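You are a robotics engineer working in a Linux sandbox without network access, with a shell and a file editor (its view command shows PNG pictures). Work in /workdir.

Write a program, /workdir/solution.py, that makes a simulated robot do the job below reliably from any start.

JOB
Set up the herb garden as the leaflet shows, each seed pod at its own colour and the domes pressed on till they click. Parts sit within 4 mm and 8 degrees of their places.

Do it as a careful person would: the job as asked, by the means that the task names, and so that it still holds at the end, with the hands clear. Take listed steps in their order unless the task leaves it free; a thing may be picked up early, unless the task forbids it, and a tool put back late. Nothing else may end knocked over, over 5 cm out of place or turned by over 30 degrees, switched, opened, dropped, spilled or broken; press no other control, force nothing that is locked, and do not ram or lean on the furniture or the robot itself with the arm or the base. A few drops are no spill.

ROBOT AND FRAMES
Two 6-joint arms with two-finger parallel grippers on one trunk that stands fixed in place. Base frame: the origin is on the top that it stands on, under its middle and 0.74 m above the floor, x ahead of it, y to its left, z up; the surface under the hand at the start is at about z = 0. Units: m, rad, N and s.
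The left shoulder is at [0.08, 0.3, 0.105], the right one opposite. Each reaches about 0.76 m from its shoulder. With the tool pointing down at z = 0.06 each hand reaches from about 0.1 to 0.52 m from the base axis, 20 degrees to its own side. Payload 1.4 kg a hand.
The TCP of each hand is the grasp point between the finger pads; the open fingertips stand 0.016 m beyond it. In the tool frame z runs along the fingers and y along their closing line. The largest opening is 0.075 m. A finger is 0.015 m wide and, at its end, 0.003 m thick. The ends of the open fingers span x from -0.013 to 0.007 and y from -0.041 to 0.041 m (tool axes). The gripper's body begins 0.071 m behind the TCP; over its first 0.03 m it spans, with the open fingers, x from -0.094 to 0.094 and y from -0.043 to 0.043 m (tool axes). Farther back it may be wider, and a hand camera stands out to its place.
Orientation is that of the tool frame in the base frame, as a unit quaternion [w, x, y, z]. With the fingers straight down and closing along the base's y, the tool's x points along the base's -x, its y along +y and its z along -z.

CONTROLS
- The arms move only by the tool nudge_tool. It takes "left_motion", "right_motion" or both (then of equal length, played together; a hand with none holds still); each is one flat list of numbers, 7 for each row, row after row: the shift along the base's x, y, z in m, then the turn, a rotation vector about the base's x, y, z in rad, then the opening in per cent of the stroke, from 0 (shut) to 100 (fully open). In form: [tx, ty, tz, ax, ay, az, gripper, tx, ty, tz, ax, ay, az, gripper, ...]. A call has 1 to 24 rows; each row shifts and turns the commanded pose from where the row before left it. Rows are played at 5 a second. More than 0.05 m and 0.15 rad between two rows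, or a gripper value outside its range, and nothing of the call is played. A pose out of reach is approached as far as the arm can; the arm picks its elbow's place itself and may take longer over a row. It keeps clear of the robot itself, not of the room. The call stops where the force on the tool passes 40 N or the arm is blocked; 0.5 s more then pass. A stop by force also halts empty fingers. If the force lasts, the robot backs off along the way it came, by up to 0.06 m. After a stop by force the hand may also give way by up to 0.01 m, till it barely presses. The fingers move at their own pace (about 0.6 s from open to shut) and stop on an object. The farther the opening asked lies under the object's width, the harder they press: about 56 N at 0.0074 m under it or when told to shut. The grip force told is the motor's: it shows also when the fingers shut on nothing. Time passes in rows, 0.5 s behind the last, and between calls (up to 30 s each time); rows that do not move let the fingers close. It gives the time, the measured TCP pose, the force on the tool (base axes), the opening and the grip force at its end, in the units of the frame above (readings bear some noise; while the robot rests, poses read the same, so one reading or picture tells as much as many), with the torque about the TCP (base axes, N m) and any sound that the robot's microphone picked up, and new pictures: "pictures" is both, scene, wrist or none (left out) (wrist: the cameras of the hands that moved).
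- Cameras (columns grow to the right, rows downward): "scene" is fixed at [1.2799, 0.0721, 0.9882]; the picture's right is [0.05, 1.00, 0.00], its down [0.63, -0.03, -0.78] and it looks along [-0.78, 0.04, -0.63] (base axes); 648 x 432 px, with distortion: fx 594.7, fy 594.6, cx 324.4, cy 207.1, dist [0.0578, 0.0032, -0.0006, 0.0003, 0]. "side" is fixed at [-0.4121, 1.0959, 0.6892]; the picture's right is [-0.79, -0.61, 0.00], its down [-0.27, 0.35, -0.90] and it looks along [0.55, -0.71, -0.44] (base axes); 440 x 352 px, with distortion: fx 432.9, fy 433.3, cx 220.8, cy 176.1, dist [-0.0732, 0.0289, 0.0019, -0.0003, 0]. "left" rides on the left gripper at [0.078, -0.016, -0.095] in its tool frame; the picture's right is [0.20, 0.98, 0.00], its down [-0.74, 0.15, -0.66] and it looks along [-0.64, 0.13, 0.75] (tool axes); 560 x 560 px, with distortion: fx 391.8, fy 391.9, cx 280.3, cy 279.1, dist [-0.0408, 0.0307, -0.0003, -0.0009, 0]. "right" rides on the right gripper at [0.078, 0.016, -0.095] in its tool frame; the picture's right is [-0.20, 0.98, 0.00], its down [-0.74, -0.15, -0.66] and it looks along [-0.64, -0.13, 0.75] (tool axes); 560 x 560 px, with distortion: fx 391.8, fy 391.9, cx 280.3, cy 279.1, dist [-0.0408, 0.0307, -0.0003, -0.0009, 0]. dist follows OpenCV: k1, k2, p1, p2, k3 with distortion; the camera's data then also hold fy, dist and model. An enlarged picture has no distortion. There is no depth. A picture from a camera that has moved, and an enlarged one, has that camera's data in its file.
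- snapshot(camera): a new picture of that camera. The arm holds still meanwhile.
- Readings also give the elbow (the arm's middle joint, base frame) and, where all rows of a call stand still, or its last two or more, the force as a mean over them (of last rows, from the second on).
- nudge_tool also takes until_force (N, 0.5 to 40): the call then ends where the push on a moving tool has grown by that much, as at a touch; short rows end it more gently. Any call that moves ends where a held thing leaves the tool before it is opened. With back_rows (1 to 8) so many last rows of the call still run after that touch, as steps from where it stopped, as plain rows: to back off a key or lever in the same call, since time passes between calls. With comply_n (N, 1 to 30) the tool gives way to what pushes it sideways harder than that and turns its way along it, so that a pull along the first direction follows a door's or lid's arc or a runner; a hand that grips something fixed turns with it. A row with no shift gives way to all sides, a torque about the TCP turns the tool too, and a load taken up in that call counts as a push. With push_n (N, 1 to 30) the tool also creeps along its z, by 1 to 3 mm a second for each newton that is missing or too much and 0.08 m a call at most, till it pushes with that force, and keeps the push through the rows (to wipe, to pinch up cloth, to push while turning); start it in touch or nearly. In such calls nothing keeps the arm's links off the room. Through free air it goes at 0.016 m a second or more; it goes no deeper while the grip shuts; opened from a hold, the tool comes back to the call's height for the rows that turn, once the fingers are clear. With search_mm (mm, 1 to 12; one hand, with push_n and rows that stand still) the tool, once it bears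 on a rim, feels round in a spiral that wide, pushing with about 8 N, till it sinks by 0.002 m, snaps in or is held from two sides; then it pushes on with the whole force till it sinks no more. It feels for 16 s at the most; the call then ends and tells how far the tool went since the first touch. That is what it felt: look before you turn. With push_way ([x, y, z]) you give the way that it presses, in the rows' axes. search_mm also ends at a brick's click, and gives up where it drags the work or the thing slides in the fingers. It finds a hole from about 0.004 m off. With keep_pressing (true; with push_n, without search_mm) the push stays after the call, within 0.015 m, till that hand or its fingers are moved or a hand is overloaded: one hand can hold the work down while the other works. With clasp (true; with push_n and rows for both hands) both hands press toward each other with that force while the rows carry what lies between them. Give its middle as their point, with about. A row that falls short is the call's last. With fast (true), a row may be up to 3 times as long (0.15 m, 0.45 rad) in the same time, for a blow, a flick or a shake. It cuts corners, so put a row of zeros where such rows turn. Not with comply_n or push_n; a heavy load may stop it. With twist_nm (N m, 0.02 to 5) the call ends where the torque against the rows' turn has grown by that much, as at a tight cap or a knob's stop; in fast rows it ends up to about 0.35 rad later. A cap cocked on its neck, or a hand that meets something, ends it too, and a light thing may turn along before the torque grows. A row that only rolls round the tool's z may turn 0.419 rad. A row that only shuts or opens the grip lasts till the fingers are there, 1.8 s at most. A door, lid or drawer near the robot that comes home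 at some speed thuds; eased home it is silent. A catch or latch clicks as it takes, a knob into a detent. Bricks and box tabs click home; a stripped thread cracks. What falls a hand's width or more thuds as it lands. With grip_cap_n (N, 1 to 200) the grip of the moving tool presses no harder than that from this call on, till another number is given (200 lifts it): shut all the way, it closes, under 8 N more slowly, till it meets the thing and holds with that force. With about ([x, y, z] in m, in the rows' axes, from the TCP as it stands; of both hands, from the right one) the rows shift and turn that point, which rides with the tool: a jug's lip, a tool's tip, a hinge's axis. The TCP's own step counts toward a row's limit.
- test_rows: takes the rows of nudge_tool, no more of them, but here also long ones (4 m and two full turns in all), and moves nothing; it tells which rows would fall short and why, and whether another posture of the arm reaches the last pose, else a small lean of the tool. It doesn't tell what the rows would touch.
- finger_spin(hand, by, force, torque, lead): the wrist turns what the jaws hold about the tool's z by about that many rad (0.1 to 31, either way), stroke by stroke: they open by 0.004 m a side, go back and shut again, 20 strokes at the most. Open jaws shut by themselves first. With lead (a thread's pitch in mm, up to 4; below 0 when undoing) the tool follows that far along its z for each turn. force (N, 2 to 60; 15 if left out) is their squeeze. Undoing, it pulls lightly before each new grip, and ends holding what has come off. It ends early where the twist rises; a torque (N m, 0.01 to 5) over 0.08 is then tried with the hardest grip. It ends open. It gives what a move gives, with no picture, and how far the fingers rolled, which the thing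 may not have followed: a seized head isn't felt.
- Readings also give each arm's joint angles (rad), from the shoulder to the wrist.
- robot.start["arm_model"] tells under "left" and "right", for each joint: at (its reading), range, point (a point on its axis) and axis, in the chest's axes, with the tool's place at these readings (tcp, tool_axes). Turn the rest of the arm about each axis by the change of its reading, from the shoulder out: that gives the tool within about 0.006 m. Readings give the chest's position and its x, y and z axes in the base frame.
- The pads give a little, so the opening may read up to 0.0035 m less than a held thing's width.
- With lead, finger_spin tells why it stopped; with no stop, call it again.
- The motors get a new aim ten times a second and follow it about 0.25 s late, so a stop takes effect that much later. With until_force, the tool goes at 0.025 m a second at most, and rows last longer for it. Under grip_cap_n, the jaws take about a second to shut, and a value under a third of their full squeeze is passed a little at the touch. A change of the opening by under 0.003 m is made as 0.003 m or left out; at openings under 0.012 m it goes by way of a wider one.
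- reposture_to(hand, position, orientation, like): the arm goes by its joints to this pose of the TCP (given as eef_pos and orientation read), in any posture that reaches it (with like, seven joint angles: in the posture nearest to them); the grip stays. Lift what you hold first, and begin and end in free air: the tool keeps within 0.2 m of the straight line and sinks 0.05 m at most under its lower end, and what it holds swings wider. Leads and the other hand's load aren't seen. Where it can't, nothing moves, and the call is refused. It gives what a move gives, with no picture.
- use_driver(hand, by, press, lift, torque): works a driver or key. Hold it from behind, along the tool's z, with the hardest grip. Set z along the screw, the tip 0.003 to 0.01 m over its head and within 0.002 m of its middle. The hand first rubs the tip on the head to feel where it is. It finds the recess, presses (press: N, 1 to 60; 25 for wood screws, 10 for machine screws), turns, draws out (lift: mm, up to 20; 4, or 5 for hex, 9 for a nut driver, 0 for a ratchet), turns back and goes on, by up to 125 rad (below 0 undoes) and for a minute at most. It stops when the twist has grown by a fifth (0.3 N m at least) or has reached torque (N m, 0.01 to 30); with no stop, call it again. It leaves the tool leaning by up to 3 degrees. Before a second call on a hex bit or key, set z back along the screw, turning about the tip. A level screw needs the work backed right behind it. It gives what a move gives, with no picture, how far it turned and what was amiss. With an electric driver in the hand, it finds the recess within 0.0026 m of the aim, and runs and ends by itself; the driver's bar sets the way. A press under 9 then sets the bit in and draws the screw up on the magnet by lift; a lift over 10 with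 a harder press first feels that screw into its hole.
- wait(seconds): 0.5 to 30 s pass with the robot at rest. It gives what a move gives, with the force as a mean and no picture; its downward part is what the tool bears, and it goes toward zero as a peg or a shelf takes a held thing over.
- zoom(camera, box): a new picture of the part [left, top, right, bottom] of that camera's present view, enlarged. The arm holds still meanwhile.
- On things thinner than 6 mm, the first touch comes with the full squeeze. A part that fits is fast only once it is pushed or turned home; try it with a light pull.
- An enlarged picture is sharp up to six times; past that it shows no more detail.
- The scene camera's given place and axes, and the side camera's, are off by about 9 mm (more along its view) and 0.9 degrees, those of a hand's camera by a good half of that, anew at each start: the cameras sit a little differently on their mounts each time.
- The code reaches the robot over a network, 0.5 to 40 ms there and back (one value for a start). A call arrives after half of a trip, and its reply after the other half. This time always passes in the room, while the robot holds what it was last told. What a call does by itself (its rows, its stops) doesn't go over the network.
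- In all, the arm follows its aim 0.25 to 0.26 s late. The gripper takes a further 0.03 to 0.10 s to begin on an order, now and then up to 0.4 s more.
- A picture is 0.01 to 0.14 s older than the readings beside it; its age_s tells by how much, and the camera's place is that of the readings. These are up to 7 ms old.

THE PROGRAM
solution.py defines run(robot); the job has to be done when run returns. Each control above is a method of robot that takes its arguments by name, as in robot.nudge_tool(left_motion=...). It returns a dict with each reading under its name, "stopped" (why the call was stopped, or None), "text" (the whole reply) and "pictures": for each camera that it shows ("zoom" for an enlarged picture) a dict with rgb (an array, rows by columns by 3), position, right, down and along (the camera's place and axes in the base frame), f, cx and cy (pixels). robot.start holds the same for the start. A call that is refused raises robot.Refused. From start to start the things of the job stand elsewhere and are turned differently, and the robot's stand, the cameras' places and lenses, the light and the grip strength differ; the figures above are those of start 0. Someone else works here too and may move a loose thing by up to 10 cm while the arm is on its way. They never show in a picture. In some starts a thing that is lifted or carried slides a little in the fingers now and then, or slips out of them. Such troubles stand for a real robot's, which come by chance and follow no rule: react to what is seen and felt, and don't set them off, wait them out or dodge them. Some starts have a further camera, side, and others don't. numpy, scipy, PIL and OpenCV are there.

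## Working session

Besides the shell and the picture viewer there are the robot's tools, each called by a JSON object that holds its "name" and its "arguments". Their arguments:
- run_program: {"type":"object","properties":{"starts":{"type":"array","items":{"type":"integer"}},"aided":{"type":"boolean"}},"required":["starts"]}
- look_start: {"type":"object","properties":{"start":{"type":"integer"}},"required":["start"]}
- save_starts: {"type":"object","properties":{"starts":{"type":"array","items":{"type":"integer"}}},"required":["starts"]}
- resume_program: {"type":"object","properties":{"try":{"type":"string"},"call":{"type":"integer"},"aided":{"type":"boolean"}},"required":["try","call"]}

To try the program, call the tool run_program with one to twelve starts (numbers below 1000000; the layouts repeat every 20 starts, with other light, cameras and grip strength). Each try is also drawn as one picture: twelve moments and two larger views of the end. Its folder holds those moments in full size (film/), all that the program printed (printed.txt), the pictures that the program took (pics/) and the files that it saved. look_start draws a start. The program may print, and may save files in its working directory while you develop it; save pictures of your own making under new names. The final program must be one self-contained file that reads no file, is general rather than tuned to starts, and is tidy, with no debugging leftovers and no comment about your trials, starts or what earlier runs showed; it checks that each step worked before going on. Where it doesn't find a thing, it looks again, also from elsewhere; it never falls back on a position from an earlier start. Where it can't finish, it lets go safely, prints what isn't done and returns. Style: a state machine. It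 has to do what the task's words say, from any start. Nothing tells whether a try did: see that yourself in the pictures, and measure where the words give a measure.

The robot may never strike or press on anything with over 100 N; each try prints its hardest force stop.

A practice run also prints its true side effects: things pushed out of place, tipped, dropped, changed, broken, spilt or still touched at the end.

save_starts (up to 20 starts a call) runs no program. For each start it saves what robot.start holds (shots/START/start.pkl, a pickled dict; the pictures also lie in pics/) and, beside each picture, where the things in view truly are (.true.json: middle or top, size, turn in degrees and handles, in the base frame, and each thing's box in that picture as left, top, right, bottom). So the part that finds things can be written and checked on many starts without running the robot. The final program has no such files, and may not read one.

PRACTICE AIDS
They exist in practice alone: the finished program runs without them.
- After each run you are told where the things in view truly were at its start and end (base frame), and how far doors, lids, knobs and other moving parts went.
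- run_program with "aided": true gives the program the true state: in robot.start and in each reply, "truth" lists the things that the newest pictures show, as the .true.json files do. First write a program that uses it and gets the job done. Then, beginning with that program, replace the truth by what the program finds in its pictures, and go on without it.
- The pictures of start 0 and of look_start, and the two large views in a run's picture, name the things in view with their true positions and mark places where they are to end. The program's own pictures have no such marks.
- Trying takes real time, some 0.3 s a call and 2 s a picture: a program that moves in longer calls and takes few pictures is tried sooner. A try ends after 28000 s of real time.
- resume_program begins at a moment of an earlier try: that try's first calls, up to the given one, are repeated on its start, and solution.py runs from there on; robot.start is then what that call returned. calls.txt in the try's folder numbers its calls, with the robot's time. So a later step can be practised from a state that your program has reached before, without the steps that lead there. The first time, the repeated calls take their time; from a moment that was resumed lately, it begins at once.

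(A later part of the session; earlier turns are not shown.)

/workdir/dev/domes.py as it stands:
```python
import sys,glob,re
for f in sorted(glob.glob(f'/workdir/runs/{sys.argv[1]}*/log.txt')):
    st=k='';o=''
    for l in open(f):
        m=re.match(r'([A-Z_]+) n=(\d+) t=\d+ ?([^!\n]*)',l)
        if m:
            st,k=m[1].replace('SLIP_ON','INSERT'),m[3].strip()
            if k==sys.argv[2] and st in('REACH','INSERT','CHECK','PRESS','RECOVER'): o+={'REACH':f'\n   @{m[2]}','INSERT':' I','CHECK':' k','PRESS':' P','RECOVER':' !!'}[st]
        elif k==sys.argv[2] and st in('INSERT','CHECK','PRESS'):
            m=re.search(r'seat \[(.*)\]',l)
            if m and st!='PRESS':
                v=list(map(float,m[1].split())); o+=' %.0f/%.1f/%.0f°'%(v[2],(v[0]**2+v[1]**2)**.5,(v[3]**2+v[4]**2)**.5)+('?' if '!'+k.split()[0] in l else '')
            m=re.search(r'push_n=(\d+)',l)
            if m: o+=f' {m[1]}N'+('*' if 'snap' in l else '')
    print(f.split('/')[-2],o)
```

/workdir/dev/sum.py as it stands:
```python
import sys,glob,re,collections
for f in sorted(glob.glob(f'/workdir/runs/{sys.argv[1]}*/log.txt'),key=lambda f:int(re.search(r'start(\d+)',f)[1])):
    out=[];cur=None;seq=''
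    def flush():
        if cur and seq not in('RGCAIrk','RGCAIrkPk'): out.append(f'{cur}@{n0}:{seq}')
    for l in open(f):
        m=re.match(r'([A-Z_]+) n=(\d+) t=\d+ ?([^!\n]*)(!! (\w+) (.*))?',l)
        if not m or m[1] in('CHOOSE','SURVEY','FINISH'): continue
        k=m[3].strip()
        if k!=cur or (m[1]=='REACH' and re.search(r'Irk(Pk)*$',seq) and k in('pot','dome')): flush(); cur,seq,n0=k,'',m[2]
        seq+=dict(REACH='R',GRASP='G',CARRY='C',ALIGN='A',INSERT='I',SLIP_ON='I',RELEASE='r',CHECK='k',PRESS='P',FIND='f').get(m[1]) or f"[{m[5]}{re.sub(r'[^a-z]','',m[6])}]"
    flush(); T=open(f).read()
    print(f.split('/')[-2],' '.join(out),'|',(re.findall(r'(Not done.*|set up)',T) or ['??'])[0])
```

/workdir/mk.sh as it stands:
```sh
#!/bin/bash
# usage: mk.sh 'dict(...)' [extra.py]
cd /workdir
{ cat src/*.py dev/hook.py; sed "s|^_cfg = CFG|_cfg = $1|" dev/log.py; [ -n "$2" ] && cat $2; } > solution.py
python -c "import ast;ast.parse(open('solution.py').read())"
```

```bash
cd /workdir; cat src/d_vision.py
```

```text
# ----------------------------------------------------------------------------------------------
# Pictures, and fitting shapes to them.

# Red against blue, green against both, the tolerance of these, and the range of log brightness.
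COLOURS = {
    "green": (-0.05, 0.69, 0.28, 4.0, 6.0), "purple": (-0.23, -0.58, 0.2, 4.0, 6.0),
    "yellow": (1.25, 0.54, 0.26, 4.2, 6.0), "pink": (0.32, -0.45, 0.18, 4.3, 6.0),
    "blue": (-0.85, 0.08, 0.35, 4.0, 6.0), "white": (0.04, 0.02, 0.2, 4.7, 6.0),
    "slate": (-0.1, 0.01, 0.22, 4.2, 5.35), "black": (-0.02, 0.0, 0.25, 3.0, 4.9),
}
COLOUR_NAMES = [*COLOURS, "label", "not white"]
GRIPPER_GREY = np.array([1.03, 1.01, 0.95])
DIRECTIONS = 8
BLURS = np.array([1.0, 2.0, 4.0, 7.0])
HALF_CONTRAST = 0.035
RANDOM = np.random.default_rng(0)


def tones_of(rgb):
    """Log brightness, red against blue, and green against both."""
    red, green, blue = cv2.split(cv2.GaussianBlur(np.log(rgb.astype(np.float32) + 25), (0, 0), 0.8))
    return np.dstack([(red + green + blue) / 3, 1.3 * (red - blue), 1.5 * green - 0.75 * (red + blue)])


class View:
    """A picture, the frame of its camera, the gains that undo its colour cast, and the robot's solids at that moment."""

    def __init__(self, picture, camera, balance, robot_solids):
        self.rgb, self.camera, self.balance, self.robot_solids = picture["rgb"], camera, balance, robot_solids
        self.focal = np.array([picture["f"], picture.get("fy", picture["f"])])
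        self.centre = np.array([picture["cx"], picture["cy"]])
        self.distortion = np.array(picture.get("dist", np.zeros(5)), float)
        self.size = np.array(self.rgb.shape[1::-1])
        self.tones, self.maps = tones_of(self.rgb), {}

    def project(self, points):
        """Pixels of points that are given in the camera's axes."""
        depth = np.maximum(points[..., 2], MM)
        x, y = np.clip(points[..., 0] / depth, -1.3, 1.3), np.clip(points[..., 1] / depth, -1.3, 1.3)
        k1, k2, p1, p2, k3 = self.distortion
        r = x * x + y * y
        radial = 1 + r * (k1 + r * (k2 + r * k3))
        return np.stack([x * radial + 2 * p1 * x * y + p2 * (r + 2 * x * x),
                         y * radial + p1 * (r + 2 * y * y) + 2 * p2 * x * y], -1) * self.focal + self.centre

    def inside(self, pixels, border=4):
        return ((pixels > border) & (pixels < self.size - 1 - border)).all(-1)

    def covered(self):
        """Which of every fourth pixel the robot takes up."""
        grid = np.stack(np.meshgrid(*(np.arange(2, n, 4) for n in self.size)), -1)
        camera, slopes = self.camera.pose(), (grid.reshape(-1, 2) - self.centre) / self.focal
        rays = np.column_stack([slopes, np.ones(len(slopes))]) @ camera[:3, :3].T
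        ends = camera[:3, 3] + rays * (camera[2, 3] - 0.03) / np.maximum(-rays[:, 2:], 0.05)
        return self.robot_solids.hide(camera[:3, 3], ends, 2 * MM).reshape(grid.shape[:2])

    def shows(self, pixels):
        """Whether these pixels lie in the picture and are not taken up by the robot."""
        column, row = (np.clip(pixels[..., k], 0, self.size[k] - 3).astype(np.int32) // 4 for k in (0, 1))
        return self.inside(pixels) & ~self.covered[row, column]

    def edge_maps(self):
        dx, dy = (cv2.Sobel(self.tones, cv2.CV_32F, *order) / 8 for order in ((1, 0), (0, 1)))
        xx, xy, yy = (dx * dx).sum(2), (dx * dy).sum(2), (dy * dy).sum(2)
        angles = np.arange(DIRECTIONS, dtype=np.float32) * np.pi / DIRECTIONS
        along = [np.sqrt(np.abs(c * c * xx + 2 * c * s * xy + s * s * yy)) for c, s in zip(np.cos(angles), np.sin(angles))]
        strengths = [np.maximum(along[k] - 1.3 * along[k - DIRECTIONS // 2], 0) for k in range(DIRECTIONS)]
        return [strength / (strength + HALF_CONTRAST) for strength in strengths]

    def colour_maps(self):
        """How well each pixel matches each colour; a strong colour may show deeper or paler than it is listed."""
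        (light, a, b), maps = cv2.split(tones_of(np.minimum(self.rgb * self.balance, 255 * self.balance.min()))), []
        for a0, b0, tolerance, low, high in COLOURS.values():
            depth = math.hypot(a0, b0)
            scale = np.maximum(np.hypot(a, b) / depth, 0.75) if depth > 0.4 else 1
            maps.append(np.exp(-((a / scale - a0) ** 2 + (b / scale - b0) ** 2) / (2 * tolerance ** 2))
                        * np.clip(np.minimum(light - low, high - light) / 0.3 + 0.5, 0, 1))
        return maps + [np.max(maps[:len(POD_COLOURS)], axis=0), 1 - maps[COLOUR_NAMES.index("white")]]

    def evidence(self, layers, pixels, blur):
        """From 0 to 1: an edge of some direction, or a colour, near these pixels."""
        blur = BLURS[np.abs(np.log(BLURS / max(blur, 0.1))).argmin()]
        if not self.maps:
            self.maps[0] = [(layer * 255).astype(np.uint8) for layer in self.edge_maps() + self.colour_maps()]
        if blur not in self.maps:
            disc = cv2.getStructuringElement(cv2.MORPH_ELLIPSE, (2 * int(blur / 2) + 1,) * 2)
            self.maps[blur] = np.array([cv2.GaussianBlur(cv2.dilate(layer, disc), (0, 0), 0.7 * blur)
                                        for layer in self.maps[0]])
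        column, row = (np.clip(pixels[..., k] + 0.5, 0, self.size[k] - 1).astype(np.int32) for k in (0, 1))
        return self.maps[blur][layers, row, column] * np.float32(1 / 255)

    def nearest_edges(self, pixels, normals, reach):
        """For each point the offset along its normal to the most likely edge, and how clear that is."""
        span = int(np.ceil(reach)) + 1
        steps = np.arange(-span - 1, span + 2)
        lines = pixels[:, None] + steps[:, None] * normals[:, None]
        tangents = normals[:, None, ::-1] * [1, -1]
        profile = sum(cv2.remap(self.tones, (lines + k * tangents).astype(np.float32), None, cv2.INTER_LINEAR,
                                borderMode=cv2.BORDER_REPLICATE) for k in (-2, 0, 2)) / 3
        slope = np.linalg.norm(profile[:, 2:] - profile[:, :-2], axis=2) / 2
        before, here, after = slope[:, :-2], slope[:, 1:-1], slope[:, 2:]
        clarity = (here >= after) * (here > before) * (here > 0.01) * here / (here + HALF_CONTRAST)
        offsets = steps[2:-2] + np.clip((before - after) / np.minimum(2 * (before - 2 * here + after), -1e-9), -0.5, 0.5)
        best = np.arange(len(pixels)), (clarity * np.exp(-0.5 * (offsets / (0.6 * reach)) ** 2)).argmax(1)
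        return offsets[best], clarity[best]


def direction_layers(tangents):
    return np.round(np.arctan2(-tangents[..., 0], tangents[..., 1]) * DIRECTIONS / np.pi).astype(int) % DIRECTIONS


def colour_layers(shape):
    return DIRECTIONS + np.array([COLOUR_NAMES.index(colour) for colour in shape.colours], int)


class Sight:
    """One thing as one view should show it. slack is how far its picture lies off the filter's pose."""

    def __init__(self, view, thing):
        self.view, self.thing, self.slack = view, thing, np.zeros(6)
        self.shown = self.spots_shown = None

    def relative(self):
        return inverse(self.view.camera.pose()) @ self.thing.frame.pose() @ exp(self.slack)

    def choose_points(self, solids):
        """Notes which points of the shape are in plain view."""
        view, shape, relative = self.view, self.thing.shape, self.relative()
        camera, eye = view.camera.pose(), inverse(relative)[:3, 3]
        points, _, weights = shape.outline(eye)
        seen = apply(relative, np.vstack([points, shape.spots[:, :3]]))
        shown = np.r_[weights > 0, shape.facing(eye)] & (seen[:, 2] > 0.03) & view.inside(view.project(seen))
        if self.thing.frame.pose()[2, 3] < 20 * MM and not KINDS[self.thing.kind].flat:
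            shown[:len(points)] &= points[:, 2] > TRAY_DEPTH
        total = max(weights.sum(), 1e-9)
        if shown.any():
            world = apply(camera @ relative @ exp(-self.slack) @ inverse(relative), seen[shown])
            hidden = solids.hide(camera[:3, 3], world, -0.7 * MM)
            if self.thing.kind != "gripper":
                hidden |= view.robot_solids.hide(camera[:3, 3], apply(camera, seen[shown]), 0.5 * MM)
            shown[shown] = ~hidden
        self.shown, self.spots_shown = np.flatnonzero(shown[:len(points)]), np.flatnonzero(shown[len(points):])
        self.amount = weights[self.shown].sum()
        self.share = self.amount / total

    def project(self):
        """Pixels of the shown edge points and spots, and how they move with a twist of the thing."""
        view, shape, relative = self.view, self.thing.shape, self.relative()
        points, tangents, self.weights = (a[self.shown] for a in shape.outline(inverse(relative)[:3, 3]))
        count, points = len(points), np.vstack([points, shape.spots[self.spots_shown, :3]])
        seen = apply(relative, points)
        self.pixels = view.project(seen)
        slopes = np.stack([view.project(seen + 1e-5 * axis) - self.pixels for axis in relative[:3, :3].T], -1) / 1e-5
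        self.motion = np.concatenate([slopes, np.cross(points[:, None], slopes)], -1)
        tangents = unit(np.einsum("nij,nj->ni", slopes[:count], tangents))
        self.normals = tangents[:, ::-1] * [1, -1]
        self.layers = np.r_[direction_layers(tangents), colour_layers(shape)[self.spots_shown]]
        self.tolerance = np.hypot(0.6, 0.3 * MM * view.focal[0] / np.median(seen[:, 2]))

    def match(self, reach):
        count = len(self.shown)
        self.offsets, self.clarity = self.view.nearest_edges(self.pixels[:count], self.normals, reach * self.tolerance)
        self.rows = np.einsum("ni,nij->nj", self.normals, self.motion[:count])

    def normal_equations(self, step):
        misfit = (self.offsets - self.rows @ step) / self.tolerance
        weights = self.weights * self.clarity / (1 + misfit ** 2) / (1.5 * self.tolerance) ** 2
        return (self.rows.T * weights) @ self.rows, (self.rows.T * weights) @ self.offsets

    def support(self):
        """From 0 to 1: how well the edges, and how well the colours, are borne out."""
        count = len(self.shown)
        evidence = self.view.evidence(self.layers, self.pixels, 1.0)
        hits = np.exp(-0.5 * (self.offsets / self.tolerance) ** 2) * (self.clarity > 0) * np.minimum(evidence[:count] / 0.3, 1)
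        return hits @ self.weights / max(self.weights.sum(), 1e-9), evidence[count:].mean() if len(evidence) > count + 2 else 1.0

    def pixels_of(self, points):
        return self.view.project(apply(self.relative(), points))

    def borne_out(self):
        edges, colours = self.support()
        return edges > 0.62 or (edges > 0.3 and colours > 0.15)


def search(sights, roots):
    """Finds where the sights lie within their doubt; roots turn standard normal numbers into their twists.

    Returns the best such numbers and the directions among them that were searched."""
    view = sights[0].view
    motion = np.concatenate([sight.motion @ root for sight, root in zip(sights, roots)])
    pixels, layers = (np.concatenate([getattr(sight, name) for sight in sights]) for name in ("pixels", "layers"))
    weights = np.concatenate([np.r_[sight.weights, np.ones(len(sight.spots_shown))] for sight in sights])
    picked = RANDOM.permutation(len(pixels))[:500]
    motion, pixels, layers, weights = motion[picked], pixels[picked], layers[picked], weights[picked] / weights[picked].sum()
    edges, colours = weights * (layers < DIRECTIONS), (layers >= DIRECTIONS) / ((layers >= DIRECTIONS).sum() + 2)
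    _, sizes, ways = np.linalg.svd((motion * np.sqrt(weights)[:, None, None]).reshape(-1, motion.shape[2]), full_matrices=False)
    tolerance = np.mean([sight.tolerance for sight in sights])
    count = min(6, int((sizes > 0.6 * tolerance).sum()))
    if not count:
        return np.zeros(motion.shape[2]), ways[:0]
    sizes, ways = sizes[:count], ways[:count]
    motion = (motion @ ways.T).reshape(-1, count).astype(np.float32)
    blur = np.clip(sizes[0] / 4, tolerance, BLURS[-1])
    samples = RANDOM.normal(0, 1.4, (2500 if sizes[0] > 8 * tolerance else 700, count))
    for _ in range(3 + int(np.log(blur / tolerance) / np.log(1.4))):
        moved = pixels.astype(np.float32) + (samples.astype(np.float32) @ motion.T).reshape(len(samples), -1, 2)
        evidence = view.evidence(layers, moved, blur)
        scores = (evidence @ edges) * (1 + evidence @ colours) - 0.003 * (samples ** 2).sum(1)
        best = samples[np.argsort(-scores)[:30]]
        children = np.repeat(best, 15, 0)
        samples = np.vstack([best, children + RANDOM.normal(size=children.shape) * np.minimum(0.7 * blur / sizes, 0.7)])
        blur = max(blur / 1.4, 0.7 * tolerance)
    return best[0] @ ways, ways


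class Fit:
    """Fits things to a view and corrects the filter by those that the picture bears out."""

    SLACK = spread(0.12, 0.12)

    def __init__(self, belief, view, things, others=()):
        self.belief, self.view = belief, view
        self.bystanders = [thing for thing in (*things, *others) if not thing.shape.clear and thing.kind != "gripper"]
        self.prior, self.step = belief.values(), np.zeros(len(belief.cov))
        self.sights = [Sight(view, thing) for thing in things]
        self.seen, self.missed = {}, {}
        self.choose_points()
        if self.sights:
            self.locate()
            self.choose_points()
        for reach in (4, 3):
            self.refine(reach)
        self.drop_unsupported()
        for reach in (3, 2.5):
            self.refine(reach)
        self.seen = {sight.thing: sight for sight in self.sights}
        if self.sights:
            belief.shrink(self.gained)
        else:
            belief.assume(self.prior, 0 * self.step)

    def support(self, thing):
        return self.seen[thing].support()[0] if thing in self.seen else 0.0

    def tint(self, thing):
        return self.seen[thing].support()[1] if thing in self.seen else 0.0

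    def share(self, thing):
        """How much of the thing's outline should be in plain view."""
        sight = self.seen.get(thing) or self.missed.get(thing)
        return sight.share if sight else 0.0

    def lacks(self, thing):
        """Whether the picture should show a thing plainly and does not."""
        return thing in self.missed and self.share(thing) > 0.35 and self.missed[thing].support()[0] < 0.3

    def choose_points(self):
        solids = Solids([(thing.frame.pose(), thing.shape) for thing in self.bystanders])
        for sight in self.sights:
            sight.choose_points(solids)
        self.sights = [sight for sight in self.sights if sight.amount > 12 and sight.share > 0.08]

    def linearised(self):
        jacobian = np.vstack([sight.thing.frame.jacobian_from(self.view.camera) for sight in self.sights])
        reach = self.belief.cov @ jacobian.T
        return jacobian, reach, np.tile(self.SLACK ** 2, len(self.sights))

    def locate(self):
        """A coarse search: first for all things together, then for each one within what doubt is left."""
        jacobian, reach, _ = self.linearised()
        variances, axes = np.linalg.eigh(jacobian @ reach)
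        keep = variances > 1e-12
        roots = (axes[:, keep] * np.sqrt(variances[keep])).reshape(len(self.sights), 6, -1)
        for sight in self.sights:
            sight.project()
        best, ways = search(self.sights, roots)
        self.step = reach @ (axes[:, keep] / np.sqrt(variances[keep])) @ best
        self.belief.assume(self.prior, self.step)
        for sight, root in zip(self.sights, roots):
            rest = root - 0.9 * root @ ways.T @ ways
            sight.project()
            sight.slack = rest @ search([sight], [rest])[0]

    def refine(self, reach_in_tolerances):
        if not self.sights:
            return
        for sight in self.sights:
            sight.project()
            sight.match(reach_in_tolerances)
        jacobian, reach, slack = self.linearised()
        doubt = jacobian @ reach + np.diag(slack)
        start = jacobian @ self.step + np.concatenate([sight.slack for sight in self.sights])
        size, change = len(start), np.zeros(len(start))
        information, pull = np.zeros((size, size)), np.zeros(size)
        for _ in range(5):
            for k, sight in zip(range(0, size, 6), self.sights):
                information[k:k + 6, k:k + 6], pull[k:k + 6] = sight.normal_equations(change[k:k + 6])
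            system = np.eye(size) + information @ doubt
            weights = np.linalg.solve(system, information @ start + pull)
            change = doubt @ weights - start
        self.step, self.gained = reach @ weights, reach @ np.linalg.solve(system, information) @ reach.T
        self.belief.assume(self.prior, self.step)
        for sight, part in zip(self.sights, (slack * weights).reshape(-1, 6)):
            sight.slack = part

    def drop_unsupported(self):
        for sight in self.sights:
            sight.project()
            sight.match(2.5)
        self.missed = {sight.thing: sight for sight in self.sights if not sight.borne_out()}
        self.sights = [sight for sight in self.sights if sight.thing not in self.missed]


class Scan:
    """Searches a view for a shape that rests in some attitude. A place is a row of x, y, z and heading."""

    def __init__(self, shape, view, rest, headings):
        self.shape, self.view, self.rest, self.headings = shape, view, rest, headings
        self.camera = view.camera.pose()
        points = apply(rest, shape.points())
        self.middle, self.radius = shape.extent()
        self.swing = np.hypot(*points[:, :2].T).max()
        self.step = np.clip(self.radius / 8, 6 * MM, 12 * MM)

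    def pose(self, place):
        return pose(place[:3], rot(Z, place[3])) @ self.rest

    def score(self, places, shape, blur, edges=True):
        """From 0 to 1 for each place. Every colour of the shape has to be there, and so has its outline."""
        if len(places) > 4000:
            parts = np.array_split(places, len(places) // 4000 + 1)
            return np.concatenate([self.score(part, shape, blur, edges) for part in parts])
        view, turns = self.view, Rotation.from_rotvec(places[:, 3:] * Z).as_matrix()
        axes = (turns @ self.rest[:3, :3]).transpose(0, 2, 1) @ self.camera[:3, :3]
        offsets = apply(inverse(self.camera), places[:, :3] + turns @ self.rest[:3, 3])[:, None]
        eyes = -(offsets @ axes.transpose(0, 2, 1))[:, 0]
        blur *= view.focal[0] / np.median(np.linalg.norm(eyes - self.middle, axis=1))
        layers = colour_layers(shape)
        groups = (layers[:, None] == np.unique(layers)).astype(float)
        pixels = view.project(shape.spots[:, :3] @ axes + offsets)
        shown = shape.facing(eyes) & view.shows(pixels)
        tint = (((view.evidence(layers, pixels, blur / 2) * shown) @ groups + 0.3) / (shown @ groups + 1)).prod(1)
        if not edges:
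            return tint
        points, tangents, weights = shape.outline(eyes)
        seen, tangents = points @ axes + offsets, tangents @ axes
        tangents = tangents[..., :2] * seen[..., 2:] - seen[..., :2] * tangents[..., 2:]
        pixels = view.project(seen)
        shown = weights * view.shows(pixels) / np.maximum(weights.sum(1, keepdims=True), 1e-9)
        outline = (view.evidence(direction_layers(tangents), pixels, blur) * shown).sum(1) / (shown.sum(1) + 0.3)
        return outline * tint ** (0.5 / max(groups.shape[1], 1))

    def places(self, low, high, taken):
        """A grid of the places between two corners that lie in the picture, neither in nor behind the taken solids."""
        heights = np.unique(low[2] + (high[2] - low[2]) * np.array([0.2, 0.8]))
        grid = np.stack(np.meshgrid(*(np.arange(low[k], high[k], self.step) for k in (0, 1)), heights), -1).reshape(-1, 3)
        lift = Z * apply(self.rest, self.middle)[2]
        seen = apply(inverse(self.camera), grid + lift)
        grid = grid[(seen[:, 2] > 0.05) & self.view.inside(self.view.project(seen))]
        if self.radius < 0.1:
            grid = grid[~taken.hide(self.camera[:3, 3], grid + lift, 2 * MM)]
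        turns = np.arange(0, self.headings, min(1.3 * self.step / self.swing, 30 * DEG)) if self.headings else np.zeros(1)
        return np.column_stack([np.repeat(grid, len(turns), 0), np.tile(turns - self.headings / 2, len(grid))])

    def best(self, low, high, taken, count):
        """The most likely poses between two corners, with their scores."""
        places, step, seeds = self.places(low, high, taken), self.step, []
        if not len(places):
            return []
        rough = self.score(places, self.shape.thinned(20), step, edges=not len(self.shape.spots))
        places = places[np.argsort(-rough)[:2500]]
        places = places[np.argsort(-self.score(places, self.shape.thinned(70), 0.6 * step))]
        while len(places) and len(seeds) < count:
            seeds.append(places[0])
            places = places[np.linalg.norm((places - places[0]) * [1, 1, 0, self.swing], axis=1) > 3.5 * step]
        return [self.polish(seed, low[2], high[2]) for seed in seeds]

    def polish(self, place, lowest, highest):
        best, score = place[None], 0.0
        scale = np.array([1, 1, 1.3, bool(self.headings) / min(self.swing, 0.1)])
        for size in self.step * np.array([0.7, 0.45, 0.3, 0.2]):
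            places = np.repeat(best, 96 // len(best), 0)
            places = np.vstack([best, places + RANDOM.normal(size=places.shape) * size * scale])
            places[:, 2] = np.clip(places[:, 2], lowest, highest)
            scores = self.score(places, self.shape.thinned(130), max(0.7 * size, self.radius / 50))
            best, score = places[np.argsort(-scores)[:6]], scores.max()
        return score, self.pose(best[0])
```

```bash
cd /workdir; ./mk.sh "dict(draw=1,save=('CHOOSE',))" dev/x12.py; wc -l solution.py; cat dev/x12.py | head -30
```

```text
2511 solution.py
_ms = World.measure_squash
def _ms2(self, arm, thing, width):
    _ms(self, arm, thing, width); P('SQUASH %.2f mm w %.1f' % ((3 - np.trace(thing.shape.strain)) * width * 1e3, arm.width * 1e3))
World.measure_squash = _ms2
_cf = World.confirm
def _cf2(self, thing, arms, floor):
    _cf(self, thing, arms, floor); P('confirm', thing.kind, thing.found)
World.confirm = _cf2
```

{"name": "run_program", "arguments": {"starts": [217,219,200,210,215,206]}}

```text
start 217: the program ran to its end; ended at 1172 s after 730 calls; force stops 0; side effects: none; picture: runs/040_start217/film.png
truly, at the start (base frame, m): herb garden tank middle [0.361, 0.162, 0.053], turned -88.0 degrees; water pump middle [0.463, -0.06, 0.043], turned -90.0 degrees; growing deck middle [0.325, 0.398, 0.03], turned -1.0 degrees; water gauge middle [0.463, -0.15, 0.039], turned -90.0 degrees; net pot middle [0.385, -0.042, 0.033], turned -90.0 degrees; basil seed pod middle [0.309, -0.166, 0.036], turned -90.0 degrees; net pot middle [0.385, -0.104, 0.033], turned -90.0 degrees; thyme seed pod middle [0.309, -0.042, 0.036], turned -90.0 degrees; net pot middle [0.385, -0.166, 0.033], turned -90.0 degrees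; dill seed pod middle [0.309, -0.228, 0.036], turned -90.0 degrees; net pot middle [0.385, -0.228, 0.033], turned -90.0 degrees; chive seed pod middle [0.309, -0.104, 0.036], turned -90.0 degrees; lamp post middle [0.463, -0.228, 0.077], turned -90.0 degrees; grow lamp middle [0.328, 0.533, 0.033], turned 179.0 degrees; pod dome middle [0.235, -0.042, 0.037], turned -90.0 degrees; pod dome middle [0.235, -0.104, 0.037], turned -90.0 degrees
truly, at the end (base frame, m): herb garden tank middle [0.361, 0.162, 0.053], turned -88.0 degrees; water pump middle [0.372, 0.226, 0.036], turned -88.0 degrees; growing deck middle [0.346, 0.161, 0.08], turned -88.0 degrees; water gauge middle [0.379, 0.078, 0.057], turned -45.0 degrees; net pot middle [0.327, 0.256, 0.059], turned -88.0 degrees; basil seed pod middle [0.326, 0.255, 0.066], turned -27.0 degrees; net pot middle [0.329, 0.192, 0.059], turned -58.0 degrees; thyme seed pod middle [0.327, 0.192, 0.066], turned -60.0 degrees; net pot middle [0.331, 0.129, 0.059], turned -61.0 degrees; dill seed pod middle [0.331, 0.129, 0.066], turned -63.0 degrees; net pot middle [0.333, 0.065, 0.059], turned -44.0 degrees; chive seed pod middle [0.332, 0.065, 0.066], turned -62.0 degrees; lamp post middle [0.417, 0.164, 0.138], turned -88.0 degrees; grow lamp middle [0.367, 0.163, 0.197], turned -88.0 degrees; pod dome middle [0.327, 0.256, 0.097], turned -63.0 degrees; pod dome middle [0.329, 0.192, 0.097], turned -93.0 degrees
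The herb garden is set up.

start 219: the program ran to its end; ended at 1387 s after 876 calls; force stops 0; side effects: none; picture: runs/040_start219/film.png
truly, at the start (base frame, m): herb garden tank middle [0.343, 0.156, 0.053], turned -89.0 degrees; water pump middle [0.463, -0.06, 0.043], turned -90.0 degrees; growing deck middle [0.304, 0.391, 0.03], turned -7.0 degrees; water gauge middle [0.463, -0.15, 0.039], turned -90.0 degrees; net pot middle [0.385, -0.042, 0.033], turned -90.0 degrees; basil seed pod middle [0.309, -0.166, 0.036], turned -90.0 degrees; net pot middle [0.385, -0.104, 0.033], turned -90.0 degrees; thyme seed pod middle [0.309, -0.042, 0.036], turned -90.0 degrees; net pot middle [0.385, -0.166, 0.033], turned -90.0 degrees; dill seed pod middle [0.309, -0.228, 0.036], turned -90.0 degrees; net pot middle [0.385, -0.228, 0.033], turned -90.0 degrees; chive seed pod middle [0.309, -0.104, 0.036], turned -90.0 degrees; lamp post middle [0.463, -0.228, 0.077], turned -90.0 degrees; grow lamp middle [0.321, 0.524, 0.033], turned 173.0 degrees; pod dome middle [0.235, -0.042, 0.037], turned -90.0 degrees; pod dome middle [0.235, -0.104, 0.037], turned -90.0 degrees
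truly, at the end (base frame, m): herb garden tank middle [0.343, 0.156, 0.053], turned -89.0 degrees; water pump middle [0.355, 0.22, 0.036], turned -89.0 degrees; growing deck middle [0.329, 0.155, 0.08], turned -89.0 degrees; water gauge middle [0.362, 0.07, 0.057], turned -123.0 degrees; net pot middle [0.311, 0.249, 0.059], turned -89.0 degrees; basil seed pod middle [0.311, 0.249, 0.066], turned -39.0 degrees; net pot middle [0.311, 0.186, 0.059], turned -71.0 degrees; thyme seed pod middle [0.31, 0.187, 0.066], turned -60.0 degrees; net pot middle [0.315, 0.122, 0.059], turned -77.0 degrees; dill seed pod middle [0.314, 0.123, 0.066], turned -41.0 degrees; net pot middle [0.315, 0.057, 0.059], turned -45.0 degrees; chive seed pod middle [0.315, 0.058, 0.066], turned -79.0 degrees; lamp post middle [0.4, 0.157, 0.138], turned -89.0 degrees; grow lamp middle [0.349, 0.156, 0.197], turned -89.0 degrees; pod dome middle [0.311, 0.249, 0.097], turned -58.0 degrees; pod dome middle [0.311, 0.186, 0.097], turned -82.0 degrees
The herb garden is set up.

start 200: the program ran to its end; ended at 1197 s after 739 calls; force stops 0; side effects: none; picture: runs/040_start200/film.png
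truly, at the start (base frame, m): herb garden tank middle [0.32, 0.151, 0.053], turned -92.0 degrees; water pump middle [0.463, -0.06, 0.043], turned -90.0 degrees; growing deck middle [0.314, 0.4, 0.03], turned -1.0 degrees; water gauge middle [0.463, -0.15, 0.039], turned -90.0 degrees; net pot middle [0.385, -0.042, 0.033], turned -90.0 degrees; basil seed pod middle [0.309, -0.166, 0.036], turned -90.0 degrees; net pot middle [0.385, -0.104, 0.033], turned -90.0 degrees; thyme seed pod middle [0.309, -0.042, 0.036], turned -90.0 degrees; net pot middle [0.385, -0.166, 0.033], turned -90.0 degrees; dill seed pod middle [0.309, -0.228, 0.036], turned -90.0 degrees; net pot middle [0.385, -0.228, 0.033], turned -90.0 degrees; chive seed pod middle [0.309, -0.104, 0.036], turned -90.0 degrees; lamp post middle [0.463, -0.228, 0.077], turned -90.0 degrees; grow lamp middle [0.316, 0.534, 0.033], turned 179.0 degrees; pod dome middle [0.235, -0.042, 0.037], turned -90.0 degrees; pod dome middle [0.235, -0.104, 0.037], turned -90.0 degrees
truly, at the end (base frame, m): herb garden tank middle [0.32, 0.151, 0.053], turned -92.0 degrees; water pump middle [0.336, 0.215, 0.036], turned -91.0 degrees; growing deck middle [0.306, 0.151, 0.08], turned -92.0 degrees; water gauge middle [0.334, 0.066, 0.057], turned -45.0 degrees; net pot middle [0.294, 0.247, 0.059], turned -88.0 degrees; basil seed pod middle [0.293, 0.247, 0.066], turned -38.0 degrees; net pot middle [0.29, 0.183, 0.059], turned -57.0 degrees; thyme seed pod middle [0.29, 0.182, 0.066], turned -62.0 degrees; net pot middle [0.289, 0.119, 0.059], turned -67.0 degrees; dill seed pod middle [0.288, 0.119, 0.066], turned -37.0 degrees; net pot middle [0.287, 0.055, 0.059], turned -31.0 degrees; chive seed pod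 middle [0.287, 0.056, 0.066], turned -82.0 degrees; lamp post middle [0.377, 0.149, 0.138], turned -92.0 degrees; grow lamp middle [0.326, 0.151, 0.197], turned -92.0 degrees; pod dome middle [0.294, 0.247, 0.097], turned -15.0 degrees; pod dome middle [0.29, 0.183, 0.097], turned -75.0 degrees
The herb garden is set up.

start 210: the program ran to its end; ended at 1307 s after 833 calls; force stops 0; side effects: none; picture: runs/040_start210/film.png
truly, at the start (base frame, m): herb garden tank middle [0.353, 0.152, 0.053], turned -87.0 degrees; water pump middle [0.463, -0.06, 0.043], turned -90.0 degrees; growing deck middle [0.321, 0.406, 0.03], turned -4.0 degrees; water gauge middle [0.463, -0.15, 0.039], turned -90.0 degrees; net pot middle [0.385, -0.042, 0.033], turned -90.0 degrees; basil seed pod middle [0.309, -0.166, 0.036], turned -90.0 degrees; net pot middle [0.385, -0.104, 0.033], turned -90.0 degrees; thyme seed pod middle [0.309, -0.042, 0.036], turned -90.0 degrees; net pot middle [0.385, -0.166, 0.033], turned -90.0 degrees; dill seed pod middle [0.309, -0.228, 0.036], turned -90.0 degrees; net pot middle [0.385, -0.228, 0.033], turned -90.0 degrees; chive seed pod middle [0.309, -0.104, 0.036], turned -90.0 degrees; lamp post middle [0.463, -0.228, 0.077], turned -90.0 degrees; grow lamp middle [0.329, 0.54, 0.033], turned 176.0 degrees; pod dome middle [0.235, -0.042, 0.037], turned -90.0 degrees; pod dome middle [0.235, -0.104, 0.037], turned -90.0 degrees
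truly, at the end (base frame, m): herb garden tank middle [0.353, 0.152, 0.053], turned -87.0 degrees; water pump middle [0.364, 0.217, 0.036], turned -87.0 degrees; growing deck middle [0.34, 0.151, 0.08], turned -87.0 degrees; water gauge middle [0.375, 0.067, 0.057], turned -86.0 degrees; net pot middle [0.32, 0.245, 0.059], turned -79.0 degrees; basil seed pod middle [0.32, 0.244, 0.066], turned -42.0 degrees; net pot middle [0.321, 0.183, 0.059], turned -66.0 degrees; thyme seed pod middle [0.32, 0.184, 0.066], turned -61.0 degrees; net pot middle [0.326, 0.118, 0.059], turned -73.0 degrees; dill seed pod middle [0.326, 0.119, 0.066], turned -38.0 degrees; net pot middle [0.328, 0.054, 0.059], turned -42.0 degrees; chive seed pod middle [0.327, 0.054, 0.066], turned -73.0 degrees; lamp post middle [0.41, 0.155, 0.138], turned -87.0 degrees; grow lamp middle [0.359, 0.153, 0.197], turned -87.0 degrees; pod dome middle [0.32, 0.245, 0.097], turned -27.0 degrees; pod dome middle [0.321, 0.183, 0.097], turned -69.0 degrees
The herb garden is set up.

start 215: the program ran to its end; ended at 1226 s after 733 calls; force stops 0; side effects: none; picture: runs/040_start215/film.png
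truly, at the start (base frame, m): herb garden tank middle [0.312, 0.158, 0.053], turned -89.0 degrees; water pump middle [0.463, -0.06, 0.043], turned -90.0 degrees; growing deck middle [0.324, 0.385, 0.03], turned 0.0 degrees; water gauge middle [0.463, -0.15, 0.039], turned -90.0 degrees; net pot middle [0.385, -0.042, 0.033], turned -90.0 degrees; basil seed pod middle [0.309, -0.166, 0.036], turned -90.0 degrees; net pot middle [0.385, -0.104, 0.033], turned -90.0 degrees; thyme seed pod middle [0.309, -0.042, 0.036], turned -90.0 degrees; net pot middle [0.385, -0.166, 0.033], turned -90.0 degrees; dill seed pod middle [0.309, -0.228, 0.036], turned -90.0 degrees; net pot middle [0.385, -0.228, 0.033], turned -90.0 degrees; chive seed pod middle [0.309, -0.104, 0.036], turned -90.0 degrees; lamp post middle [0.463, -0.228, 0.077], turned -90.0 degrees; grow lamp middle [0.324, 0.519, 0.033], turned -180.0 degrees; pod dome middle [0.235, -0.042, 0.037], turned -90.0 degrees; pod dome middle [0.235, -0.104, 0.037], turned -90.0 degrees
truly, at the end (base frame, m): herb garden tank middle [0.312, 0.158, 0.053], turned -89.0 degrees; growing deck middle [0.298, 0.157, 0.08], turned -89.0 degrees; water gauge middle [0.33, 0.072, 0.057], turned -120.0 degrees; net pot middle [0.281, 0.252, 0.059], turned -87.0 degrees; basil seed pod middle [0.281, 0.251, 0.066], turned -45.0 degrees; net pot middle [0.283, 0.19, 0.059], turned -72.0 degrees; thyme seed pod middle [0.282, 0.19, 0.066], turned -60.0 degrees; net pot middle [0.283, 0.124, 0.059], turned -70.0 degrees; dill seed pod middle [0.282, 0.125, 0.066], turned -40.0 degrees; net pot middle [0.284, 0.06, 0.059], turned -30.0 degrees; chive seed pod middle [0.285, 0.06, 0.066], turned -79.0 degrees; lamp post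 middle [0.275, -0.039, 0.023], turned -87.0 degrees; grow lamp middle [0.324, 0.519, 0.033], turned -180.0 degrees; pod dome middle [0.281, 0.252, 0.097], turned -59.0 degrees; pod dome middle [0.283, 0.19, 0.097], turned -88.0 degrees; pod dome middle [0.283, 0.124, 0.097], turned -75.0 degrees
Not done: post, lamp

start 206: the program ran to its end; ended at 1269 s after 808 calls; force stops 0; side effects: none; picture: runs/040_start206/film.png
truly, at the start (base frame, m): herb garden tank middle [0.335, 0.153, 0.053], turned -83.0 degrees; water pump middle [0.463, -0.06, 0.043], turned -90.0 degrees; growing deck middle [0.335, 0.379, 0.03], turned 1.0 degrees; water gauge middle [0.463, -0.15, 0.039], turned -90.0 degrees; net pot middle [0.385, -0.042, 0.033], turned -90.0 degrees; basil seed pod middle [0.309, -0.166, 0.036], turned -90.0 degrees; net pot middle [0.385, -0.104, 0.033], turned -90.0 degrees; thyme seed pod middle [0.309, -0.042, 0.036], turned -90.0 degrees; net pot middle [0.385, -0.166, 0.033], turned -90.0 degrees; dill seed pod middle [0.309, -0.228, 0.036], turned -90.0 degrees; net pot middle [0.385, -0.228, 0.033], turned -90.0 degrees; chive seed pod middle [0.309, -0.104, 0.036], turned -90.0 degrees; lamp post middle [0.463, -0.228, 0.077], turned -90.0 degrees; grow lamp middle [0.332, 0.513, 0.033], turned -179.0 degrees; pod dome middle [0.235, -0.042, 0.037], turned -90.0 degrees; pod dome middle [0.235, -0.104, 0.037], turned -90.0 degrees
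truly, at the end (base frame, m): herb garden tank middle [0.335, 0.153, 0.053], turned -83.0 degrees; water pump middle [0.341, 0.219, 0.036], turned -83.0 degrees; growing deck middle [0.321, 0.151, 0.08], turned -83.0 degrees; water gauge middle [0.362, 0.07, 0.057], turned -38.0 degrees; net pot middle [0.295, 0.244, 0.059], turned -66.0 degrees; basil seed pod middle [0.294, 0.243, 0.066], turned -29.0 degrees; net pot middle [0.301, 0.18, 0.059], turned -60.0 degrees; thyme seed pod middle [0.3, 0.179, 0.066], turned -59.0 degrees; net pot middle [0.31, 0.116, 0.059], turned -83.0 degrees; dill seed pod middle [0.31, 0.117, 0.066], turned -54.0 degrees; net pot middle [0.318, 0.053, 0.059], turned -57.0 degrees; chive seed pod middle [0.317, 0.052, 0.066], turned -71.0 degrees; lamp post middle [0.391, 0.16, 0.138], turned -83.0 degrees; grow lamp middle [0.341, 0.154, 0.197], turned -83.0 degrees; pod dome middle [0.295, 0.244, 0.097], turned 38.0 degrees; pod dome middle [0.301, 0.18, 0.097], turned -68.0 degrees
The herb garden is set up.
```

```bash
cd /workdir; python dev/sum.py 040 | cut -c1-220 | head -60; python dev/t15.py '04[0]' 10 | cut -c1-200
```

```text
040_start200 post@599:RGCAIrkRGCAIrk lamp@658:RGCAIrkRGCAIrkPk | set up
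040_start206 dome@372:RGCAI[Blocked]fCAIrkPk post@669:RGCAIrkRGCAIrk lamp@725:RGCAIrkRGCAIrkPk | set up
040_start210 post@689:RGCAIrkRGCAIrk lamp@751:RGCAIrkRGCAIrkPk | set up
040_start215 post@618:RGCA[Blocked]fCA[Blocked]fCAIrkRR[Unseenpost]fff | Not done: post, lamp
040_start217 post@587:RGCAIrkRGCAIrk lamp@652:RGCAIrkRGCAIrkPk | set up
040_start219 dome@490:RGCAICAIrk post@739:RGCAIrkRGCAIrk lamp@792:RGCAIrkRGCAIrkPk | set up
start200 468 l tilt15 -60>-46 takemod 0 w 46.7 g 10 rel 0 mod 0 | 10 10 8 8 1 OK
start200 547 r tilt15 0>59 takemod 0 w 47.1 g 8 rel 0 mod 0 | 2 OK
start217 390 l tilt10 -60>-29 takemod 0 w 46.9 g 11 rel 30 mod 0 | 1 OK
start217 441 l tilt10 -60>-59 takemod 0 w 47.3 g 8 rel -30 mod 0 | 1 OK
start217 536 r tilt20 -60>46 takemod 0 w 46.9 g 10 rel 60 mod 0 | 2 OK
start219 381 l tilt10 -60>-30 takemod 0 w 47.0 g 10 rel 30 mod 0 | 10 6 OK
start219 490 l tilt20 -60>-45 takemod 0 w 47.0 g 10 rel 0 mod 0 | 9 7 9 11 12 8 12 7 7 -
start219 679 r tilt15 -60>45 takemod 0 w 47.0 g 8 rel 60 mod 0 | 13 3 OK
start206 520 l tilt10 -61>-38 takemod 29 w 47.0 g 8 rel 1 mod 1 | 4 OK
start210 401 l tilt0 -91>-27 takemod 29 w 47.2 g 7 rel 61 mod 1 | 2 OK
start210 451 l tilt5 -61>-42 takemod 29 w 46.8 g 10 rel 1 mod 1 | 10 9 6 OK
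start210 629 r tilt15 -61>48 takemod 29 w 47.2 g 7 rel 61 mod 1 | 10 2 OK
start215 408 l tilt5 -61>-29 takemod 29 w 46.7 g 10 rel 31 mod 1 | 2 OK
start215 506 l tilt15 -61>-45 takemod 29 w 46.5 g 10 rel 1 mod 1 | 10 5 6 OK
start215 571 r tilt15 -61>60 takemod 29 w 46.5 g 11 rel 61 mod 1 | 2 OK
start210 513 l tilt15 -61>-42 takemod 29 w 47.2 g 9 rel 2 mod 2 | 12 9 10 10 10 6 3 OK
start200 388 l tilt0 -90>-16 takemod 0 w 47.1 g 8 rel 75 mod 15 | 9 5 OK
start200 429 l tilt5 -60>-46 takemod 0 w 47.1 g 6 rel -15 mod 15 | 2 OK
start217 486 l tilt20 -60>-44 takemod 0 w 46.9 g 10 rel -15 mod 15 | 1 OK
start206 372 l tilt10 -61>-8 takemod 29 w 46.6 g 11 rel 46 mod 16 | 12 10 6 9 12 7 OK
start206 571 l tilt15 -61>-38 takemod 29 w 47.4 g 7 rel 16 mod 16 | 1 OK
start206 616 r tilt20 -61>51 takemod 29 w 47.4 g 6 rel 76 mod 16 | 2 OK
start219 633 r tilt25 89>60 takemod 29 w 45.4 g 8 rel -44 mod 16 | 1 OK
start215 454 l tilt10 -61>-59 takemod 29 w 46.9 g 7 rel -13 mod 17 | 10 6 OK
start219 432 l tilt10 -60>-46 takemod 0 w 47.0 g 10 rel -1 mod 29 | 10 2 OK
```

View /workdir/runs/040_start215/film.png

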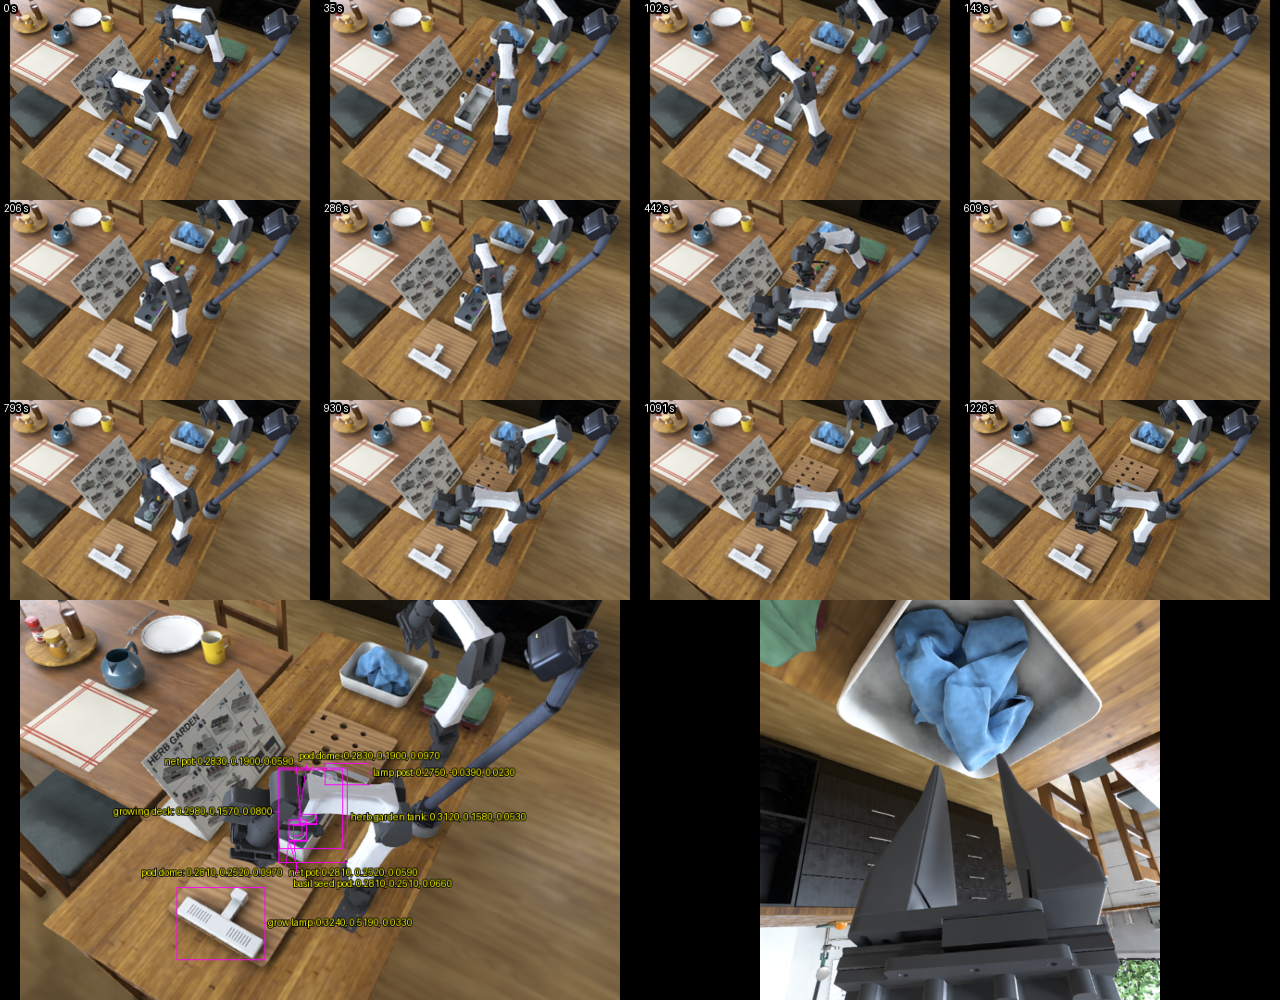

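```bash
cd /workdir; ls runs/040_start215 | head -20; python dev/domes.py 040_start215 post | cut -c1-230 | head -150
```

```text
a0723_post.jpg
calls.txt
film
film.png
j0032_CHOOSE.pkl
j0066_CHOOSE.pkl
j0109_CHOOSE.pkl
j0144_CHOOSE.pkl
j0173_CHOOSE.pkl
j0209_CHOOSE.pkl
j0245_CHOOSE.pkl
j0280_CHOOSE.pkl
j0313_CHOOSE.pkl
j0344_CHOOSE.pkl
j0370_CHOOSE.pkl
j0408_CHOOSE.pkl
j0454_CHOOSE.pkl
j0506_CHOOSE.pkl
j0571_CHOOSE.pkl
j0618_CHOOSE.pkl
040_start215 
   @618 !! !! I 5N k 5/1.8/0°
   @706
   @712 !!
```

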